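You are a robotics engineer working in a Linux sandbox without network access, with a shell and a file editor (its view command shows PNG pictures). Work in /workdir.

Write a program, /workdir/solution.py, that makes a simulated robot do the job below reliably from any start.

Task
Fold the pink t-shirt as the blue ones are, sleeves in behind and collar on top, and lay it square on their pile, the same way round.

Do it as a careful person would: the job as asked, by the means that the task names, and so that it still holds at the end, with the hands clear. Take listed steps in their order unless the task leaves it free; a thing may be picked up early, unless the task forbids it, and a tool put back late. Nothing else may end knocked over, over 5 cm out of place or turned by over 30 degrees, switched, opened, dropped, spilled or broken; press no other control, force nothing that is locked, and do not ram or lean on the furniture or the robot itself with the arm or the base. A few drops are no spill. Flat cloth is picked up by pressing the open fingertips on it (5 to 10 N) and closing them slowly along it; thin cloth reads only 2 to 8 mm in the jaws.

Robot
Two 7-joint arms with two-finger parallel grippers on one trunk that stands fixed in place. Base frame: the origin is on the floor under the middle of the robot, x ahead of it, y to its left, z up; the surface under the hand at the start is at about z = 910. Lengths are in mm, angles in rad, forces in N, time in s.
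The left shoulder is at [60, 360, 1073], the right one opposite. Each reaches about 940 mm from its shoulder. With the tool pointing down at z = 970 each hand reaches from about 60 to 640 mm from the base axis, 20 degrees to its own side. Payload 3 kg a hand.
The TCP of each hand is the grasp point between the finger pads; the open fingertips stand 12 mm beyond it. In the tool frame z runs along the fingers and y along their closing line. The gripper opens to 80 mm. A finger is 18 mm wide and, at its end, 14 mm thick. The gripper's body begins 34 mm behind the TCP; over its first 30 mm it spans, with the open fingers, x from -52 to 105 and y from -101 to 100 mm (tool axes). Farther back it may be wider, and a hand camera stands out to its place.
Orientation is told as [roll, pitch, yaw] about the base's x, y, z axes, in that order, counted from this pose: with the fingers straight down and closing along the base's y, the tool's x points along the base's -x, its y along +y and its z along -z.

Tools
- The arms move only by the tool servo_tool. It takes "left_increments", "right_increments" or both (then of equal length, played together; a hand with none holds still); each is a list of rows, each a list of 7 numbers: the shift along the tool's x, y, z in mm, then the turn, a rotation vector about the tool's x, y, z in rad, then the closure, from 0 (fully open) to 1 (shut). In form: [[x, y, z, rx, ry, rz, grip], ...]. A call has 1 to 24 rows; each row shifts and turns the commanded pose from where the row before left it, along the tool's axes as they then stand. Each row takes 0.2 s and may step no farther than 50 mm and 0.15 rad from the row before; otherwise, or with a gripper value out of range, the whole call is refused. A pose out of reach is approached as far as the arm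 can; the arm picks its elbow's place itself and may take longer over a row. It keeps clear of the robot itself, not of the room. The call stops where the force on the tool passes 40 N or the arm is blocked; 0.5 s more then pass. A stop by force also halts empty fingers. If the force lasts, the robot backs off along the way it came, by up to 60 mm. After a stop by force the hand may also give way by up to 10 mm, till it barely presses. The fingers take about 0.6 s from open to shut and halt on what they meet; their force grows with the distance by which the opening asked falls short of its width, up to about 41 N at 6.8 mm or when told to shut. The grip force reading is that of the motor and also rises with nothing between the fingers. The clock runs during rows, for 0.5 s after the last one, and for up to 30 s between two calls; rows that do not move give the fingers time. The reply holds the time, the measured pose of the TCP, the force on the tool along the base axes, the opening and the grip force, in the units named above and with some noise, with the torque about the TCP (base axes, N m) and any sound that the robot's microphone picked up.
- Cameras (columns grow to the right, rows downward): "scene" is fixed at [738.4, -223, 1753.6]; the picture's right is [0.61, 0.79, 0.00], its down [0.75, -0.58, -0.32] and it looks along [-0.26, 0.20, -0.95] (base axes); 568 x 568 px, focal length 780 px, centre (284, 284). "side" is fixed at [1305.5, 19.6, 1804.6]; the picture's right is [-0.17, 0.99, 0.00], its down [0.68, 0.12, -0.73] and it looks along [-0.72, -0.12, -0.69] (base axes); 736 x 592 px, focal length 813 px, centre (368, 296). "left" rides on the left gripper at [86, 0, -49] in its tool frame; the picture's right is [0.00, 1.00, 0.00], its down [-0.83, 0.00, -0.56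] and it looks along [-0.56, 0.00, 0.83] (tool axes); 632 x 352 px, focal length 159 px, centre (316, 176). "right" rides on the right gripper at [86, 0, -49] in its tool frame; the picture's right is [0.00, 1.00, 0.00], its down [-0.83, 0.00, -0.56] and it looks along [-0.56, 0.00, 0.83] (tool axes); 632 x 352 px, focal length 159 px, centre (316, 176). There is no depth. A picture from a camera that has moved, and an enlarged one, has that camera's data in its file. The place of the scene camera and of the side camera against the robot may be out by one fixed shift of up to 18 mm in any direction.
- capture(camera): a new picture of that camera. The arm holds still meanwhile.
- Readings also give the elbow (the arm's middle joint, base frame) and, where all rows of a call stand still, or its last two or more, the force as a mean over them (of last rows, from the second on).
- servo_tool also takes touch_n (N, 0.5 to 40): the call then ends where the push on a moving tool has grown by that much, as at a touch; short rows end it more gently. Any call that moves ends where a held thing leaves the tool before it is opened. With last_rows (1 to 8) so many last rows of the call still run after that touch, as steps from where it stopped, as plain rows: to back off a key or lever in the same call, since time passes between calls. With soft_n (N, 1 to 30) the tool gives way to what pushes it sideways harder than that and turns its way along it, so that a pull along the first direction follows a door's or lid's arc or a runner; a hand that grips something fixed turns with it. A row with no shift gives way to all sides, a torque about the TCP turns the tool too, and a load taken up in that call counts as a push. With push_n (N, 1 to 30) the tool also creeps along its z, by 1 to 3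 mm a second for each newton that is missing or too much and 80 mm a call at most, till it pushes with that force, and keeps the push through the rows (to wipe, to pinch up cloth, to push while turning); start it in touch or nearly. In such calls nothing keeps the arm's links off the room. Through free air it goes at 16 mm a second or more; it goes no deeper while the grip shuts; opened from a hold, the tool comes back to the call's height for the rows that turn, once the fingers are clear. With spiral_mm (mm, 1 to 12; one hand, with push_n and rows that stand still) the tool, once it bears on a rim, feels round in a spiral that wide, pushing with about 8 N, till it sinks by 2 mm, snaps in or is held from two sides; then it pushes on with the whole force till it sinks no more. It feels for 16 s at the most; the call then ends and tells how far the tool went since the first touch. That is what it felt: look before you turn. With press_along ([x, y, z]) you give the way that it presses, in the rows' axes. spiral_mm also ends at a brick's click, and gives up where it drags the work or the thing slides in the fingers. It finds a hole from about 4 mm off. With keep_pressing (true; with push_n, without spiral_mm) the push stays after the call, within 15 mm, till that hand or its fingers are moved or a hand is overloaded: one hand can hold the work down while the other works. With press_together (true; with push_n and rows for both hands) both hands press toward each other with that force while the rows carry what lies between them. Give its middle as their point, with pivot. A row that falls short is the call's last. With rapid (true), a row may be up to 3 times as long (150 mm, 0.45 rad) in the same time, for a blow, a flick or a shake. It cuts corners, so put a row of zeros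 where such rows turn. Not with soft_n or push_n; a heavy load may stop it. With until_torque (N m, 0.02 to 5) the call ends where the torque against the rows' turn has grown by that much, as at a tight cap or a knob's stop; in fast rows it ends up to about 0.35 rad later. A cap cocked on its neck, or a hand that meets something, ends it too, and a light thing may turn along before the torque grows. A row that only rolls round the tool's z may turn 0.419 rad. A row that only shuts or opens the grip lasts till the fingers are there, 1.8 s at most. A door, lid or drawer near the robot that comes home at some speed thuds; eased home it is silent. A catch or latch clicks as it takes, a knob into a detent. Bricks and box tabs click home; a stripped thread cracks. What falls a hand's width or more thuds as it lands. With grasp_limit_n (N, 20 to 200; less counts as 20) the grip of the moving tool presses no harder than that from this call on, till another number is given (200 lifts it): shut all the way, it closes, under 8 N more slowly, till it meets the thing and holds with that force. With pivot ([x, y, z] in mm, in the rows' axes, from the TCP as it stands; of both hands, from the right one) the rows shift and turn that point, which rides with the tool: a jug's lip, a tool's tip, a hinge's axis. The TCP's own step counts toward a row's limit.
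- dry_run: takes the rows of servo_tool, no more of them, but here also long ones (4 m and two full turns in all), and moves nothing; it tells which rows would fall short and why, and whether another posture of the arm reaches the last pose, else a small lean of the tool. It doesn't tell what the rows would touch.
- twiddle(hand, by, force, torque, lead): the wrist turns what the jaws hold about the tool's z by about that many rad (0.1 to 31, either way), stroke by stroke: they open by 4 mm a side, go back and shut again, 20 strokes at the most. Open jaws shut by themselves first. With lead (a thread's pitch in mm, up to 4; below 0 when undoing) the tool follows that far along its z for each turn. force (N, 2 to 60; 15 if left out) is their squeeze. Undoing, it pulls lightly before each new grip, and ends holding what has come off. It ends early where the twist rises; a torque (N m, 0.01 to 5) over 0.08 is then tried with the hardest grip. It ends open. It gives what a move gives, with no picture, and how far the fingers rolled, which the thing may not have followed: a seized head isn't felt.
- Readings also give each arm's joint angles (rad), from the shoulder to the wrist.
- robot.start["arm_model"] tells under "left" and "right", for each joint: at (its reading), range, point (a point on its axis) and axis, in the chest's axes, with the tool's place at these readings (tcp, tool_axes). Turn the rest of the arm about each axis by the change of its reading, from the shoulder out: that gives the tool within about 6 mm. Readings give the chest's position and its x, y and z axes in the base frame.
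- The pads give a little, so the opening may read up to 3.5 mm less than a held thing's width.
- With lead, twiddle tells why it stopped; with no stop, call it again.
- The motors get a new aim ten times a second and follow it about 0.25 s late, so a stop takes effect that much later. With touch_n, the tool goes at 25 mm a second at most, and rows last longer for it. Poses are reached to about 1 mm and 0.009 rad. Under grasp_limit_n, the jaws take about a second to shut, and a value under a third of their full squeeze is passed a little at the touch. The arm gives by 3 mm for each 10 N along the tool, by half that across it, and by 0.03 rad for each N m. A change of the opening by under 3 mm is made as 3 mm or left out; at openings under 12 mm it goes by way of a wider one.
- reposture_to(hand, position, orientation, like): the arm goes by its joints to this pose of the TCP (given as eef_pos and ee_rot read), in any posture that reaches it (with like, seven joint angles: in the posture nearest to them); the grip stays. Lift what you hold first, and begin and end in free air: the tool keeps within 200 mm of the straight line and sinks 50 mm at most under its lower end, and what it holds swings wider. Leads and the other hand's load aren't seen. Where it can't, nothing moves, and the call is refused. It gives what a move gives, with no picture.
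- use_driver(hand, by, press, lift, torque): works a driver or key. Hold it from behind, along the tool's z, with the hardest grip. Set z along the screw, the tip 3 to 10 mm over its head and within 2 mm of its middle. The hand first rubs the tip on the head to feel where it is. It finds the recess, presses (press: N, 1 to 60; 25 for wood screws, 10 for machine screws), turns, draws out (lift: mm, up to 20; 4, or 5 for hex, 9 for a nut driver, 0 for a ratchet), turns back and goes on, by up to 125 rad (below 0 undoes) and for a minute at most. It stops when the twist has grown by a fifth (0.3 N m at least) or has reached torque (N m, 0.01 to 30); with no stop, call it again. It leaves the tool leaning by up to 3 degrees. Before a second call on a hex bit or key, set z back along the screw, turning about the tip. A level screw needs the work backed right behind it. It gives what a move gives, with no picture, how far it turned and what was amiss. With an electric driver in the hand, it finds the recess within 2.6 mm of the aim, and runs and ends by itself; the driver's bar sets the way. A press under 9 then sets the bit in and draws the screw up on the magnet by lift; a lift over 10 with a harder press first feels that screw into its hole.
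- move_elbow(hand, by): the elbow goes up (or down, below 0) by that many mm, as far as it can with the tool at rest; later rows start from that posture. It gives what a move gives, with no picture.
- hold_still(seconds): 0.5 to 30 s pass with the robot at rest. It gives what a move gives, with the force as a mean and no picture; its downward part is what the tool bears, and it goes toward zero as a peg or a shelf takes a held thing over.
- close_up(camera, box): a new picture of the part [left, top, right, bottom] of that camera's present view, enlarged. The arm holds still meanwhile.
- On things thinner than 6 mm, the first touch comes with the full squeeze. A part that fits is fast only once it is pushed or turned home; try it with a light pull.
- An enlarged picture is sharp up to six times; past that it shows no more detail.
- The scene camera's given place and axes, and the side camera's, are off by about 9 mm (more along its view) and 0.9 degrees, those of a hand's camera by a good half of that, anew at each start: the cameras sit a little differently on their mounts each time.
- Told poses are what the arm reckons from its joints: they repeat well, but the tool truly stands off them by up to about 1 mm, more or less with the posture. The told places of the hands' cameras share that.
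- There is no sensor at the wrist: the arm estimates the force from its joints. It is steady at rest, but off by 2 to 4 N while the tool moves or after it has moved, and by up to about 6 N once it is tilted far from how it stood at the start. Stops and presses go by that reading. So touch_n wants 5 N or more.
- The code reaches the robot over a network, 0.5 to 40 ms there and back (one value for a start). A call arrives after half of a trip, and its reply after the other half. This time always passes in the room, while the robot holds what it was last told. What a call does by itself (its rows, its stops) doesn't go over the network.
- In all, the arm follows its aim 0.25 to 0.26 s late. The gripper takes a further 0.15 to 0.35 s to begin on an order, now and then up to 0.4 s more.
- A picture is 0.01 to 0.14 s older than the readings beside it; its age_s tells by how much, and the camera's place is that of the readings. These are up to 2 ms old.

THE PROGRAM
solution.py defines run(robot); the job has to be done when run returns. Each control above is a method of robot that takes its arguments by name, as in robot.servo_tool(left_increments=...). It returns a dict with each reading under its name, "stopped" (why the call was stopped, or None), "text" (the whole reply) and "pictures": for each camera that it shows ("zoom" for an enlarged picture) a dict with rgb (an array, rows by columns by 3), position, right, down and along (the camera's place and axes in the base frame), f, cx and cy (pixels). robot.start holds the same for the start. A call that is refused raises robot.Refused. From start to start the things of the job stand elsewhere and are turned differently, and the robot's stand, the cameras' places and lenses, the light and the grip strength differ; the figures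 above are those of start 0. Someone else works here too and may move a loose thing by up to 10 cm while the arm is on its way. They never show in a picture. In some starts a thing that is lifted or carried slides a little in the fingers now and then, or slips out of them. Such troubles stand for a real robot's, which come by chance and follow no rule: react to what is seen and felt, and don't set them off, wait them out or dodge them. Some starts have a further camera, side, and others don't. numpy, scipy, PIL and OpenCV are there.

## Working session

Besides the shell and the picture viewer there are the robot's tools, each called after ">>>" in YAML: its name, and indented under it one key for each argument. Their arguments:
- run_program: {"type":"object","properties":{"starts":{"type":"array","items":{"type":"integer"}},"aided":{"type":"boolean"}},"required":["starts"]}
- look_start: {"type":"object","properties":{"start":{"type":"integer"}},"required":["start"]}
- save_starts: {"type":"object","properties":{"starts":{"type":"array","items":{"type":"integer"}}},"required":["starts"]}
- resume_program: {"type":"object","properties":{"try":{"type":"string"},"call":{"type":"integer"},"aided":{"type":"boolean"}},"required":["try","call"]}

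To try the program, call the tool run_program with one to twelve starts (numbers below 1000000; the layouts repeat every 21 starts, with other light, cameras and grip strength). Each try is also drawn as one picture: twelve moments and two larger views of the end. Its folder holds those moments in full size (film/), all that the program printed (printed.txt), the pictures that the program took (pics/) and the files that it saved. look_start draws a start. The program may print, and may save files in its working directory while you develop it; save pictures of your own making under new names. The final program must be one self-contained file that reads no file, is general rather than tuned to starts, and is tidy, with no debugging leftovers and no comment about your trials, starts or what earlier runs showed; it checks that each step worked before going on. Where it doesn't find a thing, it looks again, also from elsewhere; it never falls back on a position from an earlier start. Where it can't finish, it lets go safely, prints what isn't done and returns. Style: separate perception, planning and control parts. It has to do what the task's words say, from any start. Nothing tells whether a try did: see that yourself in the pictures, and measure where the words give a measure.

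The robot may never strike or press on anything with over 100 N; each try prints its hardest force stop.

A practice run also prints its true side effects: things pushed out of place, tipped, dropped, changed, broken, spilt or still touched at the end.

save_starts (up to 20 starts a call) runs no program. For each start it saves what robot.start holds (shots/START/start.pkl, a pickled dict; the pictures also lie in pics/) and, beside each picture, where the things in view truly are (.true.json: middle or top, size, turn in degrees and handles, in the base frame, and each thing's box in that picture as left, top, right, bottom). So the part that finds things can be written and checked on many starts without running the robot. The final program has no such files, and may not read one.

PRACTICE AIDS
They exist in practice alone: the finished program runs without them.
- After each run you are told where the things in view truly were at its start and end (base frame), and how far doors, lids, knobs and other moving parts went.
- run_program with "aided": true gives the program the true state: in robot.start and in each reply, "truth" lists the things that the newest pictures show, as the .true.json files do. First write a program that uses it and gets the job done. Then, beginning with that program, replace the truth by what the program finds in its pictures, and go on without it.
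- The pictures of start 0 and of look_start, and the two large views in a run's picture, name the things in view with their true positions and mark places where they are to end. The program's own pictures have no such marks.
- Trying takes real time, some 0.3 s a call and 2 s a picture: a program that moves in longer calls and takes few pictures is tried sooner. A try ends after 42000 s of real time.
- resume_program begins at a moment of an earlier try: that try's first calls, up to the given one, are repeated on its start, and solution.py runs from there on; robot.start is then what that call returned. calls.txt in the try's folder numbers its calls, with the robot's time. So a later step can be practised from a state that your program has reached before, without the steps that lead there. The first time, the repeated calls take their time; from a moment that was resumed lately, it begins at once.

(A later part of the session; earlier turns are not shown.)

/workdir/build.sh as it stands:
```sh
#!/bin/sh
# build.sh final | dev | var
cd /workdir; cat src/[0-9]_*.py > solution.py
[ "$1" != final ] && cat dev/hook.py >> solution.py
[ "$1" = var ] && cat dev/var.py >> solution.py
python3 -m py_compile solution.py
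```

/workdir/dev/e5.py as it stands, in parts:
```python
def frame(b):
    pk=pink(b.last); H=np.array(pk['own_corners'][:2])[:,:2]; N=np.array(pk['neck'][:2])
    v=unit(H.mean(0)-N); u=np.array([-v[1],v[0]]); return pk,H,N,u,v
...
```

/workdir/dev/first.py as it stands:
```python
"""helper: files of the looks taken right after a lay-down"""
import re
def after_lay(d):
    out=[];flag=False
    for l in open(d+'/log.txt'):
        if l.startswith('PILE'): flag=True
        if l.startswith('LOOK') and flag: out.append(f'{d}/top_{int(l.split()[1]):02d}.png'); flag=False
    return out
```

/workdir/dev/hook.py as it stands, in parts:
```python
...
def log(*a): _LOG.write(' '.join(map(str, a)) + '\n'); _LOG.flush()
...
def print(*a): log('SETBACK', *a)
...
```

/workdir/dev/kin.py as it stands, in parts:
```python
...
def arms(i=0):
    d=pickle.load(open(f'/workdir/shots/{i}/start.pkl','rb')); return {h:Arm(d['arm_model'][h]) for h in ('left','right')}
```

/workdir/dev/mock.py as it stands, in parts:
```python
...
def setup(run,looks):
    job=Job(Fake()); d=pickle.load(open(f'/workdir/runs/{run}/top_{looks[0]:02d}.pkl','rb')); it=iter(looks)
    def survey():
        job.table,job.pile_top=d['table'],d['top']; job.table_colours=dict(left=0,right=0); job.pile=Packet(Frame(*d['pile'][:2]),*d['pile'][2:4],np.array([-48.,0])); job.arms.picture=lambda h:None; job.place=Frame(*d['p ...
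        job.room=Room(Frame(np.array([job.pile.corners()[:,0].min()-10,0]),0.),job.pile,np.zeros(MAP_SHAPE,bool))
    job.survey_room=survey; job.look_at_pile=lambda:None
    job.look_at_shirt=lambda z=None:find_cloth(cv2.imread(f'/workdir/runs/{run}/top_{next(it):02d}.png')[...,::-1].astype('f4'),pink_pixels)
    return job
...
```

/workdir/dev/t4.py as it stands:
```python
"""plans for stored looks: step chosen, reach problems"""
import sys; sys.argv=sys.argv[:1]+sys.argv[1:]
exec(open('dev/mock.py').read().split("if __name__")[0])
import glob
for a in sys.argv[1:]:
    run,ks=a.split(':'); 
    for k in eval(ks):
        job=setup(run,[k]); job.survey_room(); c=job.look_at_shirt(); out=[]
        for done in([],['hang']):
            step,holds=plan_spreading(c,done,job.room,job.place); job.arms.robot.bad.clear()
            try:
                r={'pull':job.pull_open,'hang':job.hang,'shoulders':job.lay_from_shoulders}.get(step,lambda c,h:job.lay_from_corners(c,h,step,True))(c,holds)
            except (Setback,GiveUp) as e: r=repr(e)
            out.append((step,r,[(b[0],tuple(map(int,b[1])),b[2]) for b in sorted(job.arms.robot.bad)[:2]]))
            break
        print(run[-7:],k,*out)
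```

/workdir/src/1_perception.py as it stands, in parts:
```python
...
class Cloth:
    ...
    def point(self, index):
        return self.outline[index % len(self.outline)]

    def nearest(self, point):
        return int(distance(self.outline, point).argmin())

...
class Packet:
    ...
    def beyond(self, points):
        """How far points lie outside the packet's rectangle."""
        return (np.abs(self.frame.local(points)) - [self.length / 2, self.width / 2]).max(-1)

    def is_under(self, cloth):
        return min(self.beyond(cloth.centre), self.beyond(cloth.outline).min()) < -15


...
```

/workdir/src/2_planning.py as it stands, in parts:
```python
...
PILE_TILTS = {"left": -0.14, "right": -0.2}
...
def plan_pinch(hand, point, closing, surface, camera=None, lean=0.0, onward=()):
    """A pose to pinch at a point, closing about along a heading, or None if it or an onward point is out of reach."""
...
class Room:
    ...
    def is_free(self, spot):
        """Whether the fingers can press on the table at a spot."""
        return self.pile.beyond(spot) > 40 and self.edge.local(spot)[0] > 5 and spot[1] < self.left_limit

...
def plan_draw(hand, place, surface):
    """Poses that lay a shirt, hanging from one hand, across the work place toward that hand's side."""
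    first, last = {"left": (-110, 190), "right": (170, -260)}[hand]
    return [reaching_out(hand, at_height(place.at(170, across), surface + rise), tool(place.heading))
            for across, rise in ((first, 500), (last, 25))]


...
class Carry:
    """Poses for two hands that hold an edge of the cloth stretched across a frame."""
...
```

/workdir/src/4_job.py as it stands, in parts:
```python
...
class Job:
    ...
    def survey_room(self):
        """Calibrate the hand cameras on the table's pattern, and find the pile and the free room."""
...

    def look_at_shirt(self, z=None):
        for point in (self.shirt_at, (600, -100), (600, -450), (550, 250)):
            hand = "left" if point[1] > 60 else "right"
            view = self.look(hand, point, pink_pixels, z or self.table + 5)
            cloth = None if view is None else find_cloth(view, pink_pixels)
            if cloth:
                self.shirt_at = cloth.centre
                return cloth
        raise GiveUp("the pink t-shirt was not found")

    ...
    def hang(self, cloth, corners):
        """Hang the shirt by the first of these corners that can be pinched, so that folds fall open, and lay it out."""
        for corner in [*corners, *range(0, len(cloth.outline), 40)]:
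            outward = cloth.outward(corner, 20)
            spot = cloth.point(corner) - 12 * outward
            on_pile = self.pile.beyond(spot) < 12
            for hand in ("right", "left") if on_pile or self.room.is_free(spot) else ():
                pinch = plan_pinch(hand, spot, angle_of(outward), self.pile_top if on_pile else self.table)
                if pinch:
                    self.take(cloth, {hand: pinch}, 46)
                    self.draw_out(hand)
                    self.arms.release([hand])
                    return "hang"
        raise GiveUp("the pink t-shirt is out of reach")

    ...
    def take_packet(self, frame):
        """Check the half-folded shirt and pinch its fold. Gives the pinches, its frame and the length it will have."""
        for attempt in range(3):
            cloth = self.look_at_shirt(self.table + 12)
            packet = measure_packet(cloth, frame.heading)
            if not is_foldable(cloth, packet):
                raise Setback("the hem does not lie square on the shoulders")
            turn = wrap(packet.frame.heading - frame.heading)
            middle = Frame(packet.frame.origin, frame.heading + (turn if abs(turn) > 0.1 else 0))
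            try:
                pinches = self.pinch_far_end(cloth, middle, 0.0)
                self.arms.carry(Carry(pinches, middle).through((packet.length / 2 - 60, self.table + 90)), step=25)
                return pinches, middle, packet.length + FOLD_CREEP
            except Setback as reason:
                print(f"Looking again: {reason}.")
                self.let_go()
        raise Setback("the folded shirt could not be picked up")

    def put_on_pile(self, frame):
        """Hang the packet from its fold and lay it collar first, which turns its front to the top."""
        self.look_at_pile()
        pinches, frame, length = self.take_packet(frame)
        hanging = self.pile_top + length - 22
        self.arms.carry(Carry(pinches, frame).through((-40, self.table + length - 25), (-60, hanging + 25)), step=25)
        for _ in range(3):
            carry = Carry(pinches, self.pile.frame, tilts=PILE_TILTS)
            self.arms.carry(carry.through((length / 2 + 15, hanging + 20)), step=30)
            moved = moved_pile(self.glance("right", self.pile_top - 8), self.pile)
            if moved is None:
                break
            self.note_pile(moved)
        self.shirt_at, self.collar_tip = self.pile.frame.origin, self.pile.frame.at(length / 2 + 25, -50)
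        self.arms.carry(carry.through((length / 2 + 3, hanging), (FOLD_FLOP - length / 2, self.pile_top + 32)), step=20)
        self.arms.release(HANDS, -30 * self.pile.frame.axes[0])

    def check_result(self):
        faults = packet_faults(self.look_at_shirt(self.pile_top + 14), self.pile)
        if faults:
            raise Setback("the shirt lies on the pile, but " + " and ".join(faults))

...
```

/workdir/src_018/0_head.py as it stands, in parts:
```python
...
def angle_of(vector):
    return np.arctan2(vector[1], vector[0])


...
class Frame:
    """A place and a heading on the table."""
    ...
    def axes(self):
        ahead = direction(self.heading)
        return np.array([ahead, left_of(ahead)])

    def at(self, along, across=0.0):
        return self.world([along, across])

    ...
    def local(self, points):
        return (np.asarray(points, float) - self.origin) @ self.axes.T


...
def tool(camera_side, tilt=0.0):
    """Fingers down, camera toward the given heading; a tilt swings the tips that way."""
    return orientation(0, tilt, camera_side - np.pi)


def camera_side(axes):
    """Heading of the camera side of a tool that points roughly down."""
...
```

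```bash
cd /workdir && python3 - <<'E'
def sub(path, old, new):
    s=open(path).read(); assert s.count(old)==1,(path,old[:60],s.count(old)); open(path,'w').write(s.replace(old,new))
sub('src/2_planning.py',"surface + rise), tool(place.heading))","surface + rise), tool(place.heading + np.pi))")
sub('src/4_job.py','''            for hand in ("right", "left") if on_pile or self.room.is_free(spot) else ():
                pinch = plan_pinch(hand, spot, angle_of(outward), self.pile_top if on_pile else self.table)
''','''            if not (on_pile or self.room.is_free(spot)):
                continue
            for hand, camera in itertools.product(("right", "left"), (self.place.heading + np.pi, None)):
                pinch = plan_pinch(hand, spot, angle_of(outward), self.pile_top if on_pile else self.table, camera)
''')
E
./build.sh var; python3 dev/t4.py "018_start7:[19]" "018_start15:[18,25]" "018_start16:[16,25]"; cat > dev/t5.py <<'E'
exec(open('dev/mock.py').read().split("if __name__")[0])
from first import after_lay
import glob
for d in sorted(glob.glob('runs/018_start*')):
    k=int(after_lay(d)[0][-6:-4])
    job=setup(d[5:],[k]); job.survey_room(); c=job.look_at_shirt(); job.pile_top=914
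    tip=job.pile.frame.at(117+25,-50); job.arms.hover_=job.arms.hover; P={}
    def take(cloth,p,*a,_t=job.take): P.update(p); _t(cloth,p,*a)
    job.take=take
    job.hang(c,[c.nearest(tip)])
    print(d[-7:],job.pile.is_under(c),[(h,job.pile.frame.local(p.position[:2]).round(),round(camera_side(p.axes),2),p.axes[:,2].round(2)) for h,p in P.items()],[(b[0],tuple(map(int,b[1])),b[2]) for b in sorted(job.arms.robot.bad)[:3]])
E
python3 dev/t5.py
```

```text
_start7 19 ('hang', 'hang', [])
start15 18 ('hang', 'hang', [])
start15 25 ('hang', 'hang', [])
start16 16 ('hang', 'hang', [])
start16 25 ('hang', 'hang', [])
_start1 True [('right', array([103., -47.]), np.float64(-1.65), array([-0., -0., -1.]))] []
start12 True [('right', array([109., -50.]), np.float64(-1.44), array([ 0., -0., -1.]))] []
start13 True [('right', array([ 98., -38.]), np.float64(-1.5), array([ 0., -0., -1.]))] []
start14 True [('right', array([100., -39.]), np.float64(-1.75), array([-0., -0., -1.]))] []
start15 True [('right', array([100., -41.]), np.float64(-1.77), array([-0., -0., -1.]))] []
start16 True [('right', array([ 99., -34.]), np.float64(-2.04), array([ 0.05,  0.11, -0.99]))] []
start17 True [('right', array([ 87., -57.]), np.float64(-1.79), array([-0., -0., -1.]))] []
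start18 True [('right', array([ 96., -50.]), np.float64(-1.6), array([-0., -0., -1.]))] []
start19 True [('right', array([102., -51.]), np.float64(-1.59), array([-0., -0., -1.]))] []
_start4 True [('right', array([100., -44.]), np.float64(-1.57), array([ 0., -0., -1.]))] []
_start7 True [('right', array([ 97., -45.]), np.float64(-1.52), array([ 0., -0., -1.]))] []
_start8 True [('right', array([ 88., -54.]), np.float64(-1.63), array([-0., -0., -1.]))] []
```

```bash
cd /workdir && python3 - <<'E'
def sub(path, old, new):
    s=open(path).read(); assert s.count(old)==1,(path,old[:60],s.count(old)); open(path,'w').write(s.replace(old,new))
J='src/4_job.py'
sub(J,'''    def look_at_shirt(self, z=None):
''','''    def look_at_shirt(self, thickness=5.0):
        z = thickness + (self.pile_top if self.pile.beyond(self.shirt_at) < 0 else self.table)
''')
sub(J,"pink_pixels, z or self.table + 5)","pink_pixels, z)")
sub(J,"self.look_at_shirt(self.table + 12)","self.look_at_shirt(12)")
sub(J,"self.look_at_shirt(self.pile_top + 14)","self.look_at_shirt(14)")
sub(J,'''            spot = cloth.point(corner) - 12 * outward
            on_pile''','''            spot = cloth.point(corner) - 8 * outward
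            on_pile''')
sub(J,"            carry = Carry(pinches, self.pile.frame, tilts=PILE_TILTS)\n","            aim = Frame(self.pile.frame.at(1, -3), self.pile.frame.heading - 0.03)\n            carry = Carry(pinches, aim, tilts=PILE_TILTS)\n")
E
./build.sh var; python3 dev/mock.py 018_start7 1,2,3,4,5,6,7,8,9 "" | tail -3
```

```text
 rows 511 out of reach []
```

>>> run_program:
  starts: [21,23,24,26,27,30,31,32,36,37,28,34]
  aided: true

```text
start 21: the program ran to its end; ended at 523 s after 325 calls; force stops 0; side effects: none; picture: runs/019_start21/film.png
truly, at the start (base frame, mm): pink t-shirt middle [701.0, -168.0, 944.0], its own corners (two of the hem, then the upper outer ends) [[637.0, -171.0, 912.0], [693.0, -163.0, 911.0], [741.0, -261.0, 911.0], [653.0, -99.0, 911.0]], the middle of its top edge [791.0, -180.0, 911.0], 20% lying open; folded blue t-shirt middle [497.0, 97.0, 941.0], turned -83.0 degrees; folded blue t-shirt middle [509.0, 106.0, 920.0], turned -86.0 degrees
truly, at the end (base frame, mm): pink t-shirt middle [537.0, -267.0, 924.0], its own corners (two of the hem, then the upper outer ends) [[574.0, -128.0, 912.0], [464.0, -238.0, 925.0], [664.0, -499.0, 918.0], [402.0, -165.0, 915.0]], the middle of its top edge [586.0, -262.0, 922.0], 36% lying open; folded blue t-shirt middle [491.0, 113.0, 941.0], turned -81.0 degrees; folded blue t-shirt middle [503.0, 124.0, 920.0], turned -84.0 degrees

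start 23: the program ran to its end; ended at 524 s after 331 calls; force stops 0; side effects: none; picture: runs/019_start23/film.png
truly, at the start (base frame, mm): pink t-shirt middle [658.0, -101.0, 944.0], its own corners (two of the hem, then the upper outer ends) [[595.0, -93.0, 912.0], [651.0, -94.0, 911.0], [682.0, -199.0, 911.0], [622.0, -25.0, 911.0]], the middle of its top edge [745.0, -128.0, 911.0], 20% lying open; folded blue t-shirt middle [424.0, 166.0, 941.0], turned -88.0 degrees; folded blue t-shirt middle [434.0, 171.0, 920.0], turned -91.0 degrees
truly, at the end (base frame, mm): pink t-shirt middle [403.0, -203.0, 923.0], its own corners (two of the hem, then the upper outer ends) [[299.0, -240.0, 915.0], [359.0, -290.0, 918.0], [394.0, -197.0, 939.0], [409.0, -183.0, 924.0]], the middle of its top edge [307.0, -253.0, 912.0], 27% lying open; folded blue t-shirt middle [433.0, 161.0, 941.0], turned -87.0 degrees; folded blue t-shirt middle [445.0, 167.0, 920.0], turned -89.0 degrees

start 24: the program ran to its end; ended at 448 s after 262 calls; force stops 0; side effects: none; picture: runs/019_start24/film.png
truly, at the start (base frame, mm): pink t-shirt middle [691.0, -59.0, 944.0], its own corners (two of the hem, then the upper outer ends) [[628.0, -65.0, 912.0], [683.0, -54.0, 911.0], [737.0, -149.0, 911.0], [640.0, 8.0, 911.0]], the middle of its top edge [782.0, -66.0, 911.0], 20% lying open; folded blue t-shirt middle [461.0, 197.0, 941.0], turned -88.0 degrees; folded blue t-shirt middle [471.0, 202.0, 920.0], turned -91.0 degrees
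truly, at the end (base frame, mm): pink t-shirt middle [597.0, -141.0, 919.0], its own corners (two of the hem, then the upper outer ends) [[671.0, 48.0, 930.0], [783.0, -182.0, 926.0], [575.0, -363.0, 921.0], [515.0, -43.0, 911.0]], the middle of its top edge [420.0, -196.0, 912.0], 72% lying open; folded blue t-shirt middle [468.0, 195.0, 941.0], turned -87.0 degrees; folded blue t-shirt middle [479.0, 200.0, 920.0], turned -90.0 degrees

start 26: the program ran to its end; ended at 491 s after 318 calls; force stops 0; side effects: none; picture: runs/019_start26/film.png
truly, at the start (base frame, mm): pink t-shirt middle [676.0, -55.0, 944.0], its own corners (two of the hem, then the upper outer ends) [[613.0, -61.0, 912.0], [668.0, -50.0, 911.0], [722.0, -146.0, 911.0], [625.0, 11.0, 911.0]], the middle of its top edge [767.0, -62.0, 911.0], 21% lying open; folded blue t-shirt middle [435.0, 192.0, 941.0], turned -87.0 degrees; folded blue t-shirt middle [446.0, 198.0, 920.0], turned -89.0 degrees
truly, at the end (base frame, mm): pink t-shirt middle [628.0, 27.0, 925.0], its own corners (two of the hem, then the upper outer ends) [[546.0, 129.0, 933.0], [565.0, 141.0, 917.0], [596.0, -51.0, 938.0], [665.0, -11.0, 911.0]], the middle of its top edge [738.0, -63.0, 935.0], 31% lying open; folded blue t-shirt middle [436.0, 207.0, 941.0], turned -84.0 degrees; folded blue t-shirt middle [443.0, 207.0, 920.0], turned -85.0 degrees

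start 27: the program ran to its end; ended at 474 s after 272 calls; force stops 3, the hardest at 59 N; side effects: none; picture: runs/019_start27/film.png
truly, at the start (base frame, mm): pink t-shirt middle [613.0, -85.0, 944.0], its own corners (two of the hem, then the upper outer ends) [[551.0, -74.0, 912.0], [607.0, -78.0, 911.0], [633.0, -184.0, 911.0], [582.0, -7.0, 911.0]], the middle of its top edge [699.0, -116.0, 911.0], 20% lying open; folded blue t-shirt middle [480.0, 157.0, 941.0], turned -88.0 degrees; folded blue t-shirt middle [490.0, 162.0, 920.0], turned -91.0 degrees
truly, at the end (base frame, mm): pink t-shirt middle [508.0, -249.0, 920.0], its own corners (two of the hem, then the upper outer ends) [[475.0, -110.0, 912.0], [337.0, -65.0, 919.0], [430.0, -267.0, 911.0], [593.0, -373.0, 914.0]], the middle of its top edge [576.0, -402.0, 912.0], 43% lying open; folded blue t-shirt middle [508.0, 164.0, 941.0], turned -95.0 degrees; folded blue t-shirt middle [514.0, 162.0, 920.0], turned -95.0 degrees

start 30: the program ran to its end; ended at 465 s after 291 calls; force stops 0; side effects: none; picture: runs/019_start30/film.png
truly, at the start (base frame, mm): pink t-shirt middle [566.0, -47.0, 944.0], its own corners (two of the hem, then the upper outer ends) [[505.0, -26.0, 912.0], [560.0, -39.0, 911.0], [570.0, -148.0, 911.0], [546.0, 35.0, 911.0]], the middle of its top edge [645.0, -91.0, 911.0], 20% lying open; folded blue t-shirt middle [426.0, 185.0, 941.0], turned -82.0 degrees; folded blue t-shirt middle [438.0, 196.0, 920.0], turned -84.0 degrees
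truly, at the end (base frame, mm): pink t-shirt middle [600.0, -124.0, 917.0], its own corners (two of the hem, then the upper outer ends) [[346.0, -78.0, 923.0], [485.0, -346.0, 913.0], [740.0, -253.0, 919.0], [612.0, 119.0, 926.0]], the middle of its top edge [625.0, -107.0, 928.0], 75% lying open; folded blue t-shirt middle [432.0, 184.0, 941.0], turned -80.0 degrees; folded blue t-shirt middle [443.0, 196.0, 920.0], turned -83.0 degrees

start 31: the program ran to its end; ended at 356 s after 240 calls; force stops 0; side effects: none; picture: runs/019_start31/film.png
truly, at the start (base frame, mm): pink t-shirt middle [571.0, 45.0, 944.0], its own corners (two of the hem, then the upper outer ends) [[508.0, 38.0, 912.0], [563.0, 50.0, 911.0], [618.0, -44.0, 911.0], [519.0, 111.0, 911.0]], the middle of its top edge [662.0, 40.0, 911.0], 20% lying open; folded blue t-shirt middle [457.0, 302.0, 941.0], turned -93.0 degrees; folded blue t-shirt middle [467.0, 302.0, 920.0], turned -95.0 degrees
truly, at the end (base frame, mm): pink t-shirt middle [438.0, 302.0, 967.0], its own corners (two of the hem, then the upper outer ends) [[535.0, 324.0, 958.0], [513.0, 259.0, 961.0], [486.0, 344.0, 962.0], [455.0, 356.0, 968.0]], the middle of its top edge [550.0, 287.0, 953.0], 27% lying open; folded blue t-shirt middle [453.0, 302.0, 941.0], turned -93.0 degrees; folded blue t-shirt middle [463.0, 301.0, 920.0], turned -96.0 degrees

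start 32: the program ran to its end; ended at 281 s after 228 calls; force stops 0; side effects: none; picture: runs/019_start32/film.png
truly, at the start (base frame, mm): pink t-shirt middle [667.0, 33.0, 944.0], its own corners (two of the hem, then the upper outer ends) [[607.0, 56.0, 912.0], [662.0, 41.0, 911.0], [667.0, -68.0, 911.0], [651.0, 115.0, 911.0]], the middle of its top edge [745.0, -14.0, 911.0], 20% lying open; folded blue t-shirt middle [407.0, 303.0, 941.0], turned -89.0 degrees; folded blue t-shirt middle [417.0, 307.0, 920.0], turned -91.0 degrees
truly, at the end (base frame, mm): pink t-shirt middle [635.0, -30.0, 917.0], its own corners (two of the hem, then the upper outer ends) [[539.0, -217.0, 912.0], [781.0, -237.0, 912.0], [511.0, -41.0, 921.0], [504.0, 132.0, 912.0]], the middle of its top edge [661.0, 161.0, 924.0], 57% lying open; folded blue t-shirt middle [407.0, 303.0, 941.0], turned -89.0 degrees; folded blue t-shirt middle [417.0, 307.0, 920.0], turned -91.0 degrees

start 36: the program ran to its end; ended at 333 s after 214 calls; force stops 0; side effects: none; picture: runs/019_start36/film.png
truly, at the start (base frame, mm): pink t-shirt middle [668.0, -75.0, 944.0], its own corners (two of the hem, then the upper outer ends) [[605.0, -84.0, 912.0], [660.0, -70.0, 911.0], [718.0, -163.0, 911.0], [614.0, -11.0, 911.0]], the middle of its top edge [759.0, -78.0, 911.0], 20% lying open; folded blue t-shirt middle [454.0, 205.0, 941.0], turned -85.0 degrees; folded blue t-shirt middle [466.0, 212.0, 920.0], turned -88.0 degrees
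truly, at the end (base frame, mm): pink t-shirt middle [450.0, 205.0, 965.0], its own corners (two of the hem, then the upper outer ends) [[522.0, 281.0, 956.0], [530.0, 176.0, 954.0], [489.0, 174.0, 968.0], [490.0, 192.0, 974.0]], the middle of its top edge [565.0, 236.0, 953.0], 29% lying open; folded blue t-shirt middle [458.0, 203.0, 941.0], turned -83.0 degrees; folded blue t-shirt middle [469.0, 213.0, 920.0], turned -85.0 degrees

start 37: the program ran to its end; ended at 519 s after 331 calls; force stops 0; side effects: none; picture: runs/019_start37/film.png
truly, at the start (base frame, mm): pink t-shirt middle [662.0, 26.0, 944.0], its own corners (two of the hem, then the upper outer ends) [[600.0, 14.0, 912.0], [654.0, 30.0, 911.0], [716.0, -60.0, 911.0], [605.0, 87.0, 911.0]], the middle of its top edge [753.0, 28.0, 911.0], 20% lying open; folded blue t-shirt middle [464.0, 306.0, 941.0], turned -91.0 degrees; folded blue t-shirt middle [474.0, 308.0, 920.0], turned -93.0 degrees
truly, at the end (base frame, mm): pink t-shirt middle [484.0, -203.0, 924.0], its own corners (two of the hem, then the upper outer ends) [[359.0, -205.0, 915.0], [421.0, -288.0, 920.0], [430.0, -231.0, 927.0], [489.0, -201.0, 927.0]], the middle of its top edge [396.0, -247.0, 912.0], 27% lying open; folded blue t-shirt middle [466.0, 304.0, 941.0], turned -87.0 degrees; folded blue t-shirt middle [477.0, 309.0, 920.0], turned -90.0 degrees

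start 28: the program ran to its end; ended at 530 s after 336 calls; force stops 0; side effects: none; picture: runs/019_start28/film.png
truly, at the start (base frame, mm): pink t-shirt middle [701.0, -110.0, 944.0], its own corners (two of the hem, then the upper outer ends) [[638.0, -120.0, 912.0], [693.0, -105.0, 911.0], [752.0, -197.0, 911.0], [645.0, -47.0, 911.0]], the middle of its top edge [792.0, -111.0, 911.0], 20% lying open; folded blue t-shirt middle [471.0, 148.0, 941.0], turned -85.0 degrees; folded blue t-shirt middle [483.0, 156.0, 920.0], turned -87.0 degrees
truly, at the end (base frame, mm): pink t-shirt middle [452.0, 144.0, 967.0], its own corners (two of the hem, then the upper outer ends) [[522.0, 210.0, 962.0], [533.0, 96.0, 966.0], [481.0, 165.0, 972.0], [458.0, 199.0, 975.0]], the middle of its top edge [569.0, 145.0, 953.0], 28% lying open; folded blue t-shirt middle [468.0, 148.0, 941.0], turned -84.0 degrees; folded blue t-shirt middle [480.0, 156.0, 920.0], turned -87.0 degrees

start 34: the program ran to its end; ended at 496 s after 284 calls; force stops 0; side effects: none; picture: runs/019_start34/film.png
truly, at the start (base frame, mm): pink t-shirt middle [621.0, -148.0, 944.0], its own corners (two of the hem, then the upper outer ends) [[559.0, -165.0, 912.0], [612.0, -145.0, 911.0], [681.0, -230.0, 911.0], [559.0, -92.0, 911.0]], the middle of its top edge [711.0, -139.0, 911.0], 20% lying open; folded blue t-shirt middle [516.0, 101.0, 941.0], turned -83.0 degrees; folded blue t-shirt middle [527.0, 111.0, 920.0], turned -85.0 degrees
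truly, at the end (base frame, mm): pink t-shirt middle [579.0, -388.0, 928.0], its own corners (two of the hem, then the upper outer ends) [[513.0, -299.0, 912.0], [519.0, -349.0, 927.0], [553.0, -402.0, 940.0], [578.0, -234.0, 917.0]], the middle of its top edge [505.0, -392.0, 915.0], 25% lying open; folded blue t-shirt middle [516.0, 101.0, 941.0], turned -83.0 degrees; folded blue t-shirt middle [527.0, 111.0, 920.0], turned -85.0 degrees
```

```bash
cd /workdir && cat > dev/sum.sh <<'E'
#!/bin/bash
# sum.sh RUN : look number + step, setbacks
for d in $(ls -d runs/$1_start* | sort -V); do echo "${d#runs/*_start}: $(grep -E "^LOOK|^SETBACK|^STEP|^RESULT|^STILL False|^Trace" $d/log.txt | sed -E 's/^SETBACK (Looking again|Starting over|Not done): (a move was stopped: )?(the )?/SETBACK /' | awk '/^LOOK/{printf " %s",$2} /^STEP/{printf "%s",substr($2,1,2)} /^STILL/{printf "(moved)"} /^Trace/{printf "CRASH"} /^RESULT/{printf "<%s>",substr($0,8,70)} /^SETBACK/{printf "[%s]", substr($0,9,22)}')"; done
E
dev/sum.sh 019; python3 dev/fin.py 019; python3 dev/end.py 019 6 1.0
```

```text
21:  1pu 2sh 3sh 4he 5 6 7 8 9 10<good>[FORCED.] 11ha[fingers closed on noth] 12ha[stopped in row 1 (righ] 13ha[fingers closed on noth] 14ha 15si 16he 17ha[fingers closed on noth] 18ha 19si 20si 21sh 22ha[wall cap.]
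23:  1pu 2sh 3sh 4he 5sh 6he 7 8 9 10 11 12<the shirt lies on the pile, but it is not square on the pile>[shirt lies on the pile] 13ha 14si 15he 16sh 17 18 19[a move fell short.] 20[a move fell short.] 21[wall cap.]
24:  1pu 2sh 3sh 4he 5 6 7 8 9 10<good>[FORCED.] 11ha 12si 13sh 14sh 15ha 16si 17he[wall cap.]
26:  1pu 2sh 3sh 4he 5sh 6 7 8 9 10 11<good>[FORCED.] 12ha[fingers closed on noth] 13ha[fingers closed on noth] 14ha[fingers closed on noth] 15ha[fingers closed on noth] 16ha[fingers closed on noth] 17ha[fingers closed on noth] 18ha 19si 20si 21si 22si 23ha[fingers closed on noth] 24ha[fingers closed on noth][wall cap.]
27:  1pu 2sh 3he 4 5 6 7 8<good>[FORCED.] 9ha[fingers closed on noth] 10ha[fingers closed on noth] 11ha[fingers closed on noth] 12ha[fingers closed on noth] 13ha[fingers closed on noth] 14ha 15si[stopped in row 6 (left] 16si[stopped in row 6 (left] 17si[stopped in row 6 (left] 18si[wall cap.]
28:  1pu 2sh 3sh 4he 5 6 7[INJECTED slip.] 8[sides do not lie strai] 9ha[fingers closed on noth] 10ha 11si 12si 13sh 14sh 15he 16sh 17 18 19 20 21 22[wall cap.]
30:  1pu 2sh 3he 4 5 6 7 8<the shirt lies on the pile, but it is not square on the pile>[shirt lies on the pile] 9ha 10si 11si 12he 13sh 14ha 15sh[fingers closed on noth] 16sh 17si[wall cap.]
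31:  1pu 2si 3si 4ha 5si 6sh[a move fell short.] 7sh[a move fell short.] 8sh[INJECTED slip.] 9si 10sh 11 12 13 14 15<good>[The pink t-shirt is fo]
32:  1pu 2sh 3he[INJECTED slip.] 4si 5he[a move fell short.] 6he[a move fell short.] 7he[a move fell short.] 8he[a move fell short.] 9he[a move fell short.] 10he[a move fell short.] 11he[a move fell short.] 12he[a move fell short.] 13he[a move fell short.] 14he[a move fell short.] 15he[a move fell short.] 16he[a move fell short.] 17he[a move fell short.] 18he[a move fell short.] 19he[a move fell short.] 20he[a move fell short.] 21he[a move fell short.] 22he[a move fell short.] 23he[a move fell short.] 24he[a move fell short.][pink t-shirt could not]
34:  1pu 2sh 3sh 4he 5he 6he 7si 8he 9he 10sh 11he 12he 13 14 15 16[INJECTED slip.][wall cap.]
36:  1pu 2sh 3sh 4he 5sh 6he 7 8 9 10 11 12<good>[FORCED.] 13ha[stopped in row 1 (righ][a move fell short.][a move fell short.]
37:  1pu 2sh 3he 4 5 6 7 8<good>[FORCED.] 9ha 10si 11si 12sh 13sh 14he[a move fell short.] 15he 16he 17 18 19 20[wall cap.]
019s21 229x185 off [-1 -8] -1deg pile [-2  0] out 6 fill 0.94 fl [-142    0] cr 0.002 994.0 []
019s23 244x186 off [-3  9] 6deg pile [-5  0] out 2 fill 0.91 fl [-153    3] cr 0.003 991.0 ['it is not sq']
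019s24 243x196 off [-3  2] 1deg pile [-3 -1] out 7 fill 0.92 fl [-141   13] cr 0.002 989.0 []
019s26 239x188 off [7 0] -3deg pile [-7 -1] out 7 fill 0.95 fl [-143    0] cr 0.002 990.0 []
019s27 243x188 off [-6  4] 2deg pile [ 2 -1] out 4 fill 0.93 fl [-145    0] cr 0.003 988.0 []
019s30 243x180 off [-1 12] 6deg pile [-7  0] out 4 fill 0.93 fl [-154    2] cr 0.002 991.0 ['it is not sq']
019s31 227x180 off [-4 -4] -4deg pile [-2  0] out 6 fill 0.95 fl [-153   -2] cr 0.003 990.0 []
019s36 231x196 off [2 7] 2deg pile [-5  0] out 6 fill 0.93 fl [-144   -1] cr 0.003 988.0 []
019s37 227x184 off [-2  0] -3deg pile [-5  0] out 4 fill 0.94 fl [-146    8] cr 0.008 993.0 []
```

View /workdir/tmp/a.png

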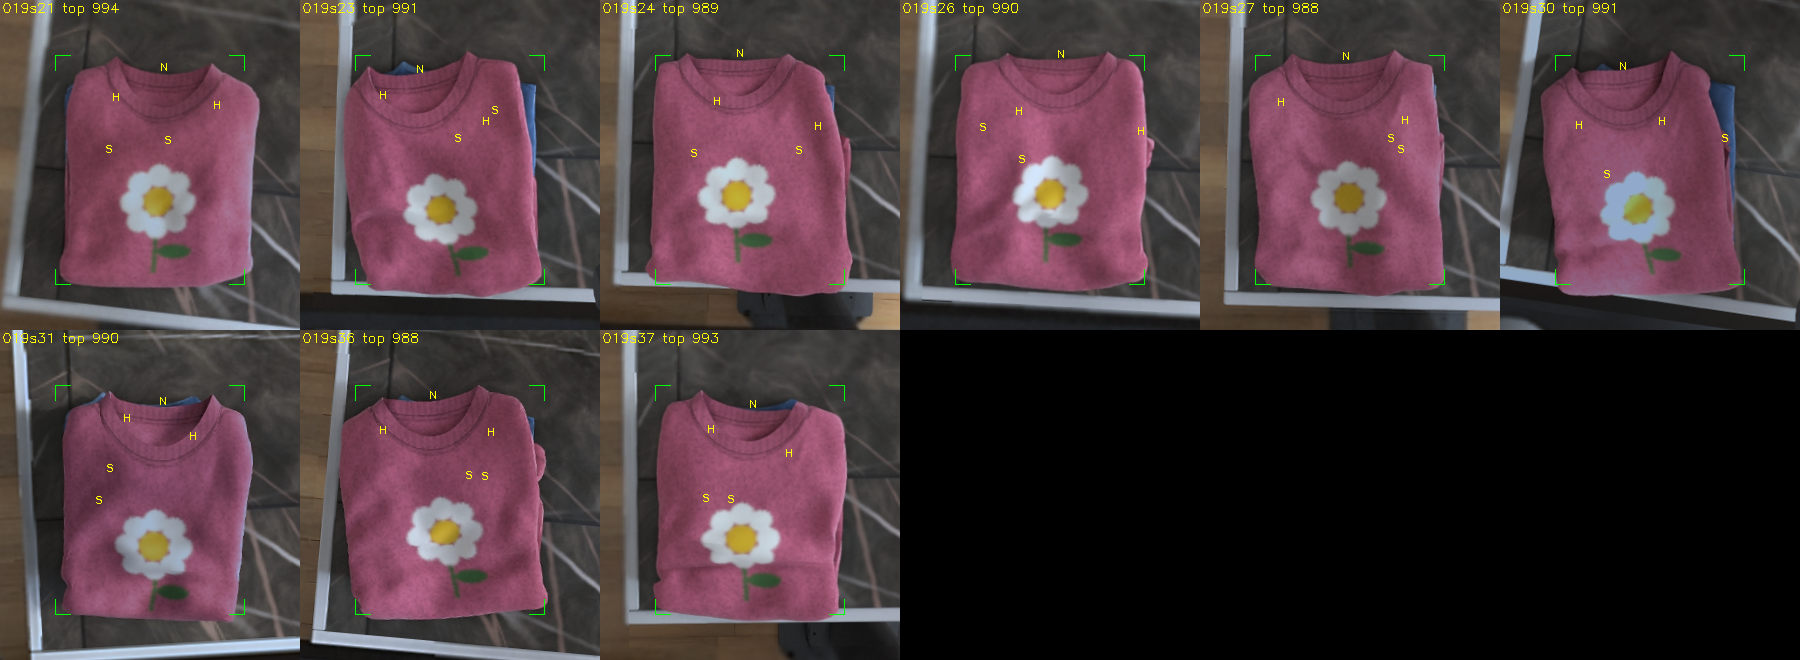

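```bash
cd /workdir && f() { s=$1; shift; for k in "$@"; do printf "runs/019_start$s/top_%02d.png " $k; done; }; python3 dev/seq.py 190 10 640 $(f 21 15 16 17 19 20 21 22 23) - - $(f 23 4 5 6 14 15 16 17 18 19 20) $(f 24 12 13 14 15 16 17 18) $(f 27 15 16 19) $(f 26 19 20 21 22 23) $(f 32 4 5 6 24) - $(f 28 7 8 11 12 13 14 15 16 17) - $(f 30 10 11 12 13 14 15 17 18) - - $(f 31 1 2 3 4 5 6 8 9 10 11) $(f 34 4 5 6 7 8 9 10 11 12 13) $(f 37 10 11 12 13 14 16 17) $(f 36 4 5 6)
```

```text
(no output)
```

View /workdir/tmp/a.png

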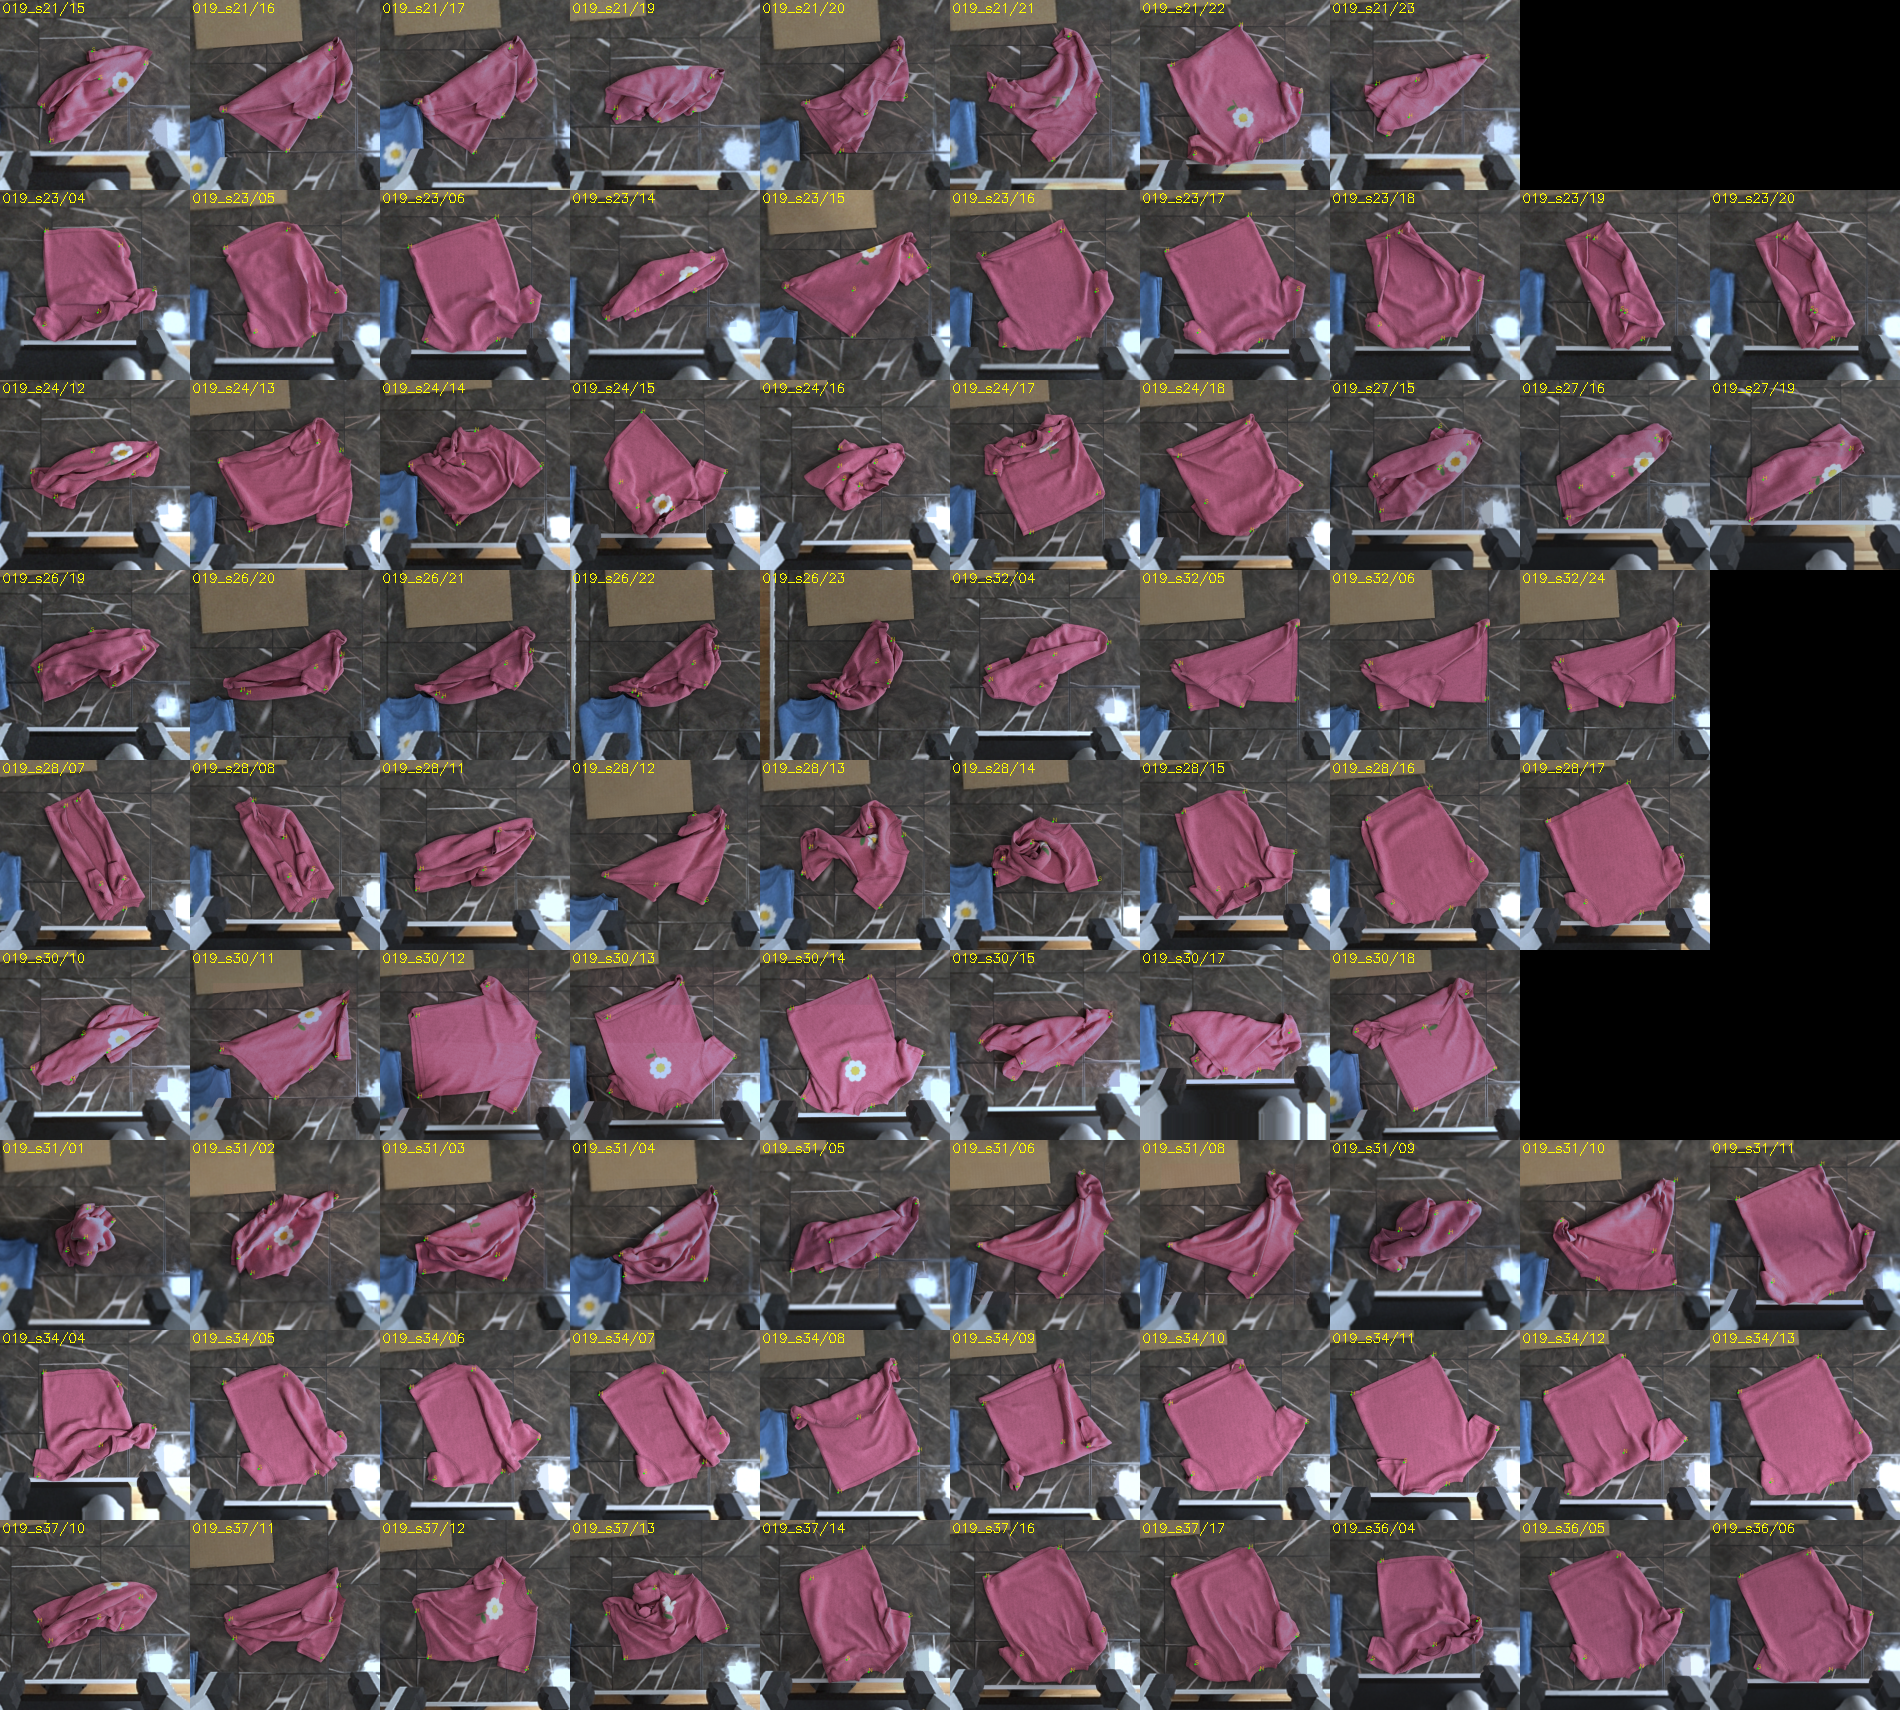

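```bash
cd /workdir && cat > dev/why.sh <<'E'
#!/bin/bash
# why.sh DIR N : the call before each of the first N setbacks
grep -B1 -E "^SETBACK (Looking again|Starting over: a|Not done: a|Letting)" runs/$1/log.txt | grep -E "^[0-9]" | grep -v "${3:-XXX}" | head -$2 | sed -E "s/stopped in (row [0-9]+ \([a-z]+) hand\): the force on the tool passed its limit at ([0-9]+ N)[^|]*/STOP \1 \2 /; s/ t=[0-9.]+ w=[0-9]+//; s/hand out of reach, approached as far as the arm can//g; s/ \(1 is at the shoulder\)//g; s/'stops so far[^']*',?//" | cut -c1-330
E
chmod +x dev/why.sh; for a in "21 4" "23 2" "26 2" "27 7" "31 2" "32 2 INJ" "36 4" "37 1" "30 1" "28 2 INJ"; do set -- $a; echo "== $1"; dev/why.sh 019_start$1 $2 $3; done
```

```text
== 21
165[take/pinch]  |l [430, 340, 1250] F[1, 0, 1] 32.0 |r [601, 50, 965] F[0, -2, 7] 0.0 
176[hang/draw_out] stopped in row 1 (right hand): the held thing left the tool; the commanded pose is now the measured one |l [430, 339, 1250] F[2, -1, 0] 32.0 |r [602, 52, 991] F[2, 0, 0] 0.0 ['stopped in row 1 (right hand): the held thing left the tool; the commanded pose is now the measured one']
187[take/pinch]  |l [430, 341, 1250] F[1, -1, 0] 32.0 |r [598, 179, 967] F[0, -2, 7] 0.0 
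241[take/pinch]  |l [430, 340, 1250] F[1, 1, 1] 32.3 |r [608, 50, 958] F[0, -2, 6] 0.0 
== 23
305[brush_in/hover]  |l [322, -90, 1077] F[1, 1, -1] 31.4 |r [429, -520, 1249] F[0, -1, 0] 31.7 ["left : row 12 (row 12: the arm would meet the robot's body; short by 19.0 mm and 0.14 rad)"]
310[brush_in/hover]  |l [329, -90, 1076] F[0, 0, -1] 33.6 |r [431, -519, 1248] F[0, -2, 0] 31.7 ["left : row 12 (row 12: the arm would meet the robot's body; short by 18.0 mm and 0.14 rad)"]
== 26
176[take/pinch]  |l [430, 340, 1250] F[1, 0, 0] 32.5 |r [550, 142, 967] F[0, 0, 7] 0.0 
186[take/pinch]  |l [429, 340, 1250] F[1, 0, 1] 31.9 |r [552, 143, 967] F[-1, -1, 7] 0.0 
== 27
148[take/pinch]  |l [429, 340, 1250] F[-1, -2, 2] 32.4 |r [593, 116, 967] F[0, -3, 8] 0.0 
158[take/pinch]  |l [430, 340, 1249] F[0, -1, 1] 31.9 |r [600, 116, 967] F[2, 2, 7] 0.0 
168[take/pinch]  |l [428, 340, 1250] F[1, -2, 1] 31.9 |r [595, 152, 966] F[1, -1, 6] 0.0 
178[take/pinch]  |l [430, 340, 1250] F[1, 0, 2] 31.9 |r [599, 156, 966] F[0, 0, 8] 0.0 
188[take/pinch]  |l [430, 338, 1250] F[-1, 0, 2] 31.9 |r [600, 197, 966] F[1, -2, 8] 0.8 
215[lay_from_corners/carry] STOP row 6 (left 40 N |l [632, 81, 960] F[0, -1, 9] 3.2 |r [805, -282, 949] F[2, 0, 0] 3.0 [ 'stopped in row 6 (left hand): the force on the tool passed its limit at 40 N (the readings are from after the stop); the commanded pose is now the measured one']
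231[lay_from_corners/carry] STOP row 6 (left 51 N |l [637, 90, 965] F[-1, -1, 7] 3.5 |r [817, -290, 942] F[2, -1, -3] 3.8 [ 'stopped in row 6 (left hand): the force on the tool passed its limit at 51 N (the readings are from after the stop); the commanded pose is now the measured one']
== 31
93[take/hover]  |l [524, -119, 1057] F[-1, -1, 0] 48.3 |r [765, -212, 1003] F[0, 0, 1] 47.9 ['left : row 7 (row 7: the arm would meet the other arm; short by 69.0 mm and 0.0 rad)']
100[take/hover]  |l [523, -134, 1033] F[1, -2, 0] 48.3 |r [765, -211, 1003] F[1, -1, 1] 47.9 ['left : row 7 (row 7: the arm would meet the other arm; short by 41.0 mm and 0.0 rad)']
== 32
81[take/hover]  |l [538, -142, 1074] F[-1, 1, -1] 47.7 |r [802, -203, 1001] F[2, 0, 0] 48.0 ['left : row 7 (row 7: the arm would meet the other arm; short by 86.0 mm and 0.0 rad)']
88[take/hover]  |l [538, -167, 1032] F[-2, 0, 0] 47.7 |r [801, -207, 1002] F[0, -1, -1] 48.0 ['left : row 7 (row 7: the arm would meet the other arm; short by 38.0 mm and 0.0 rad)']
== 36
207[hang/draw_out] stopped in row 1 (right hand): the held thing left the tool; the commanded pose is now the measured one |l [430, 340, 1250] F[0, -1, 0] 31.5 |r [561, 182, 993] F[1, -1, 1] 0.0 ['stopped in row 1 (right hand): the held thing left the tool; the commanded pose is now the measured one']
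210[look_at_shirt/look]  |l [430, 341, 1250] F[-1, 3, 1] 31.5 |r [441, 189, 1294] F[0, -2, 0] 80.2 ['right : row 5 (row 5: the arm would meet the other arm; short by 44.0 mm and 0.0 rad)']
213[look_at_shirt/look]  |l [430, 341, 1250] F[0, 1, 0] 31.5 |r [441, 188, 1293] F[0, -2, 0] 80.2 ['right : row 5 (row 5: the arm would meet the other arm; short by 46.0 mm and 0.0 rad)']
== 37
228[lay_from_corners/carry]  |l [293, -140, 1362] F[1, -6, -1] 2.5 |r [384, -335, 1341] F[-2, 6, 1] 3.2 ['left : row 1 (row 1: the arm would meet the other arm; short by 23.0 mm and 0.052 rad)']
== 30
246[take/pinch]  |l [411, -110, 931] F[-1, -2, 7] 0.0 |r [496, -335, 926] F[2, -1, 6] 3.2 
== 28
133[take/pinch]  |l [430, 340, 1251] F[-1, 0, 0] 31.8 |r [417, -323, 926] F[-1, -2, 8] 0.0 
```

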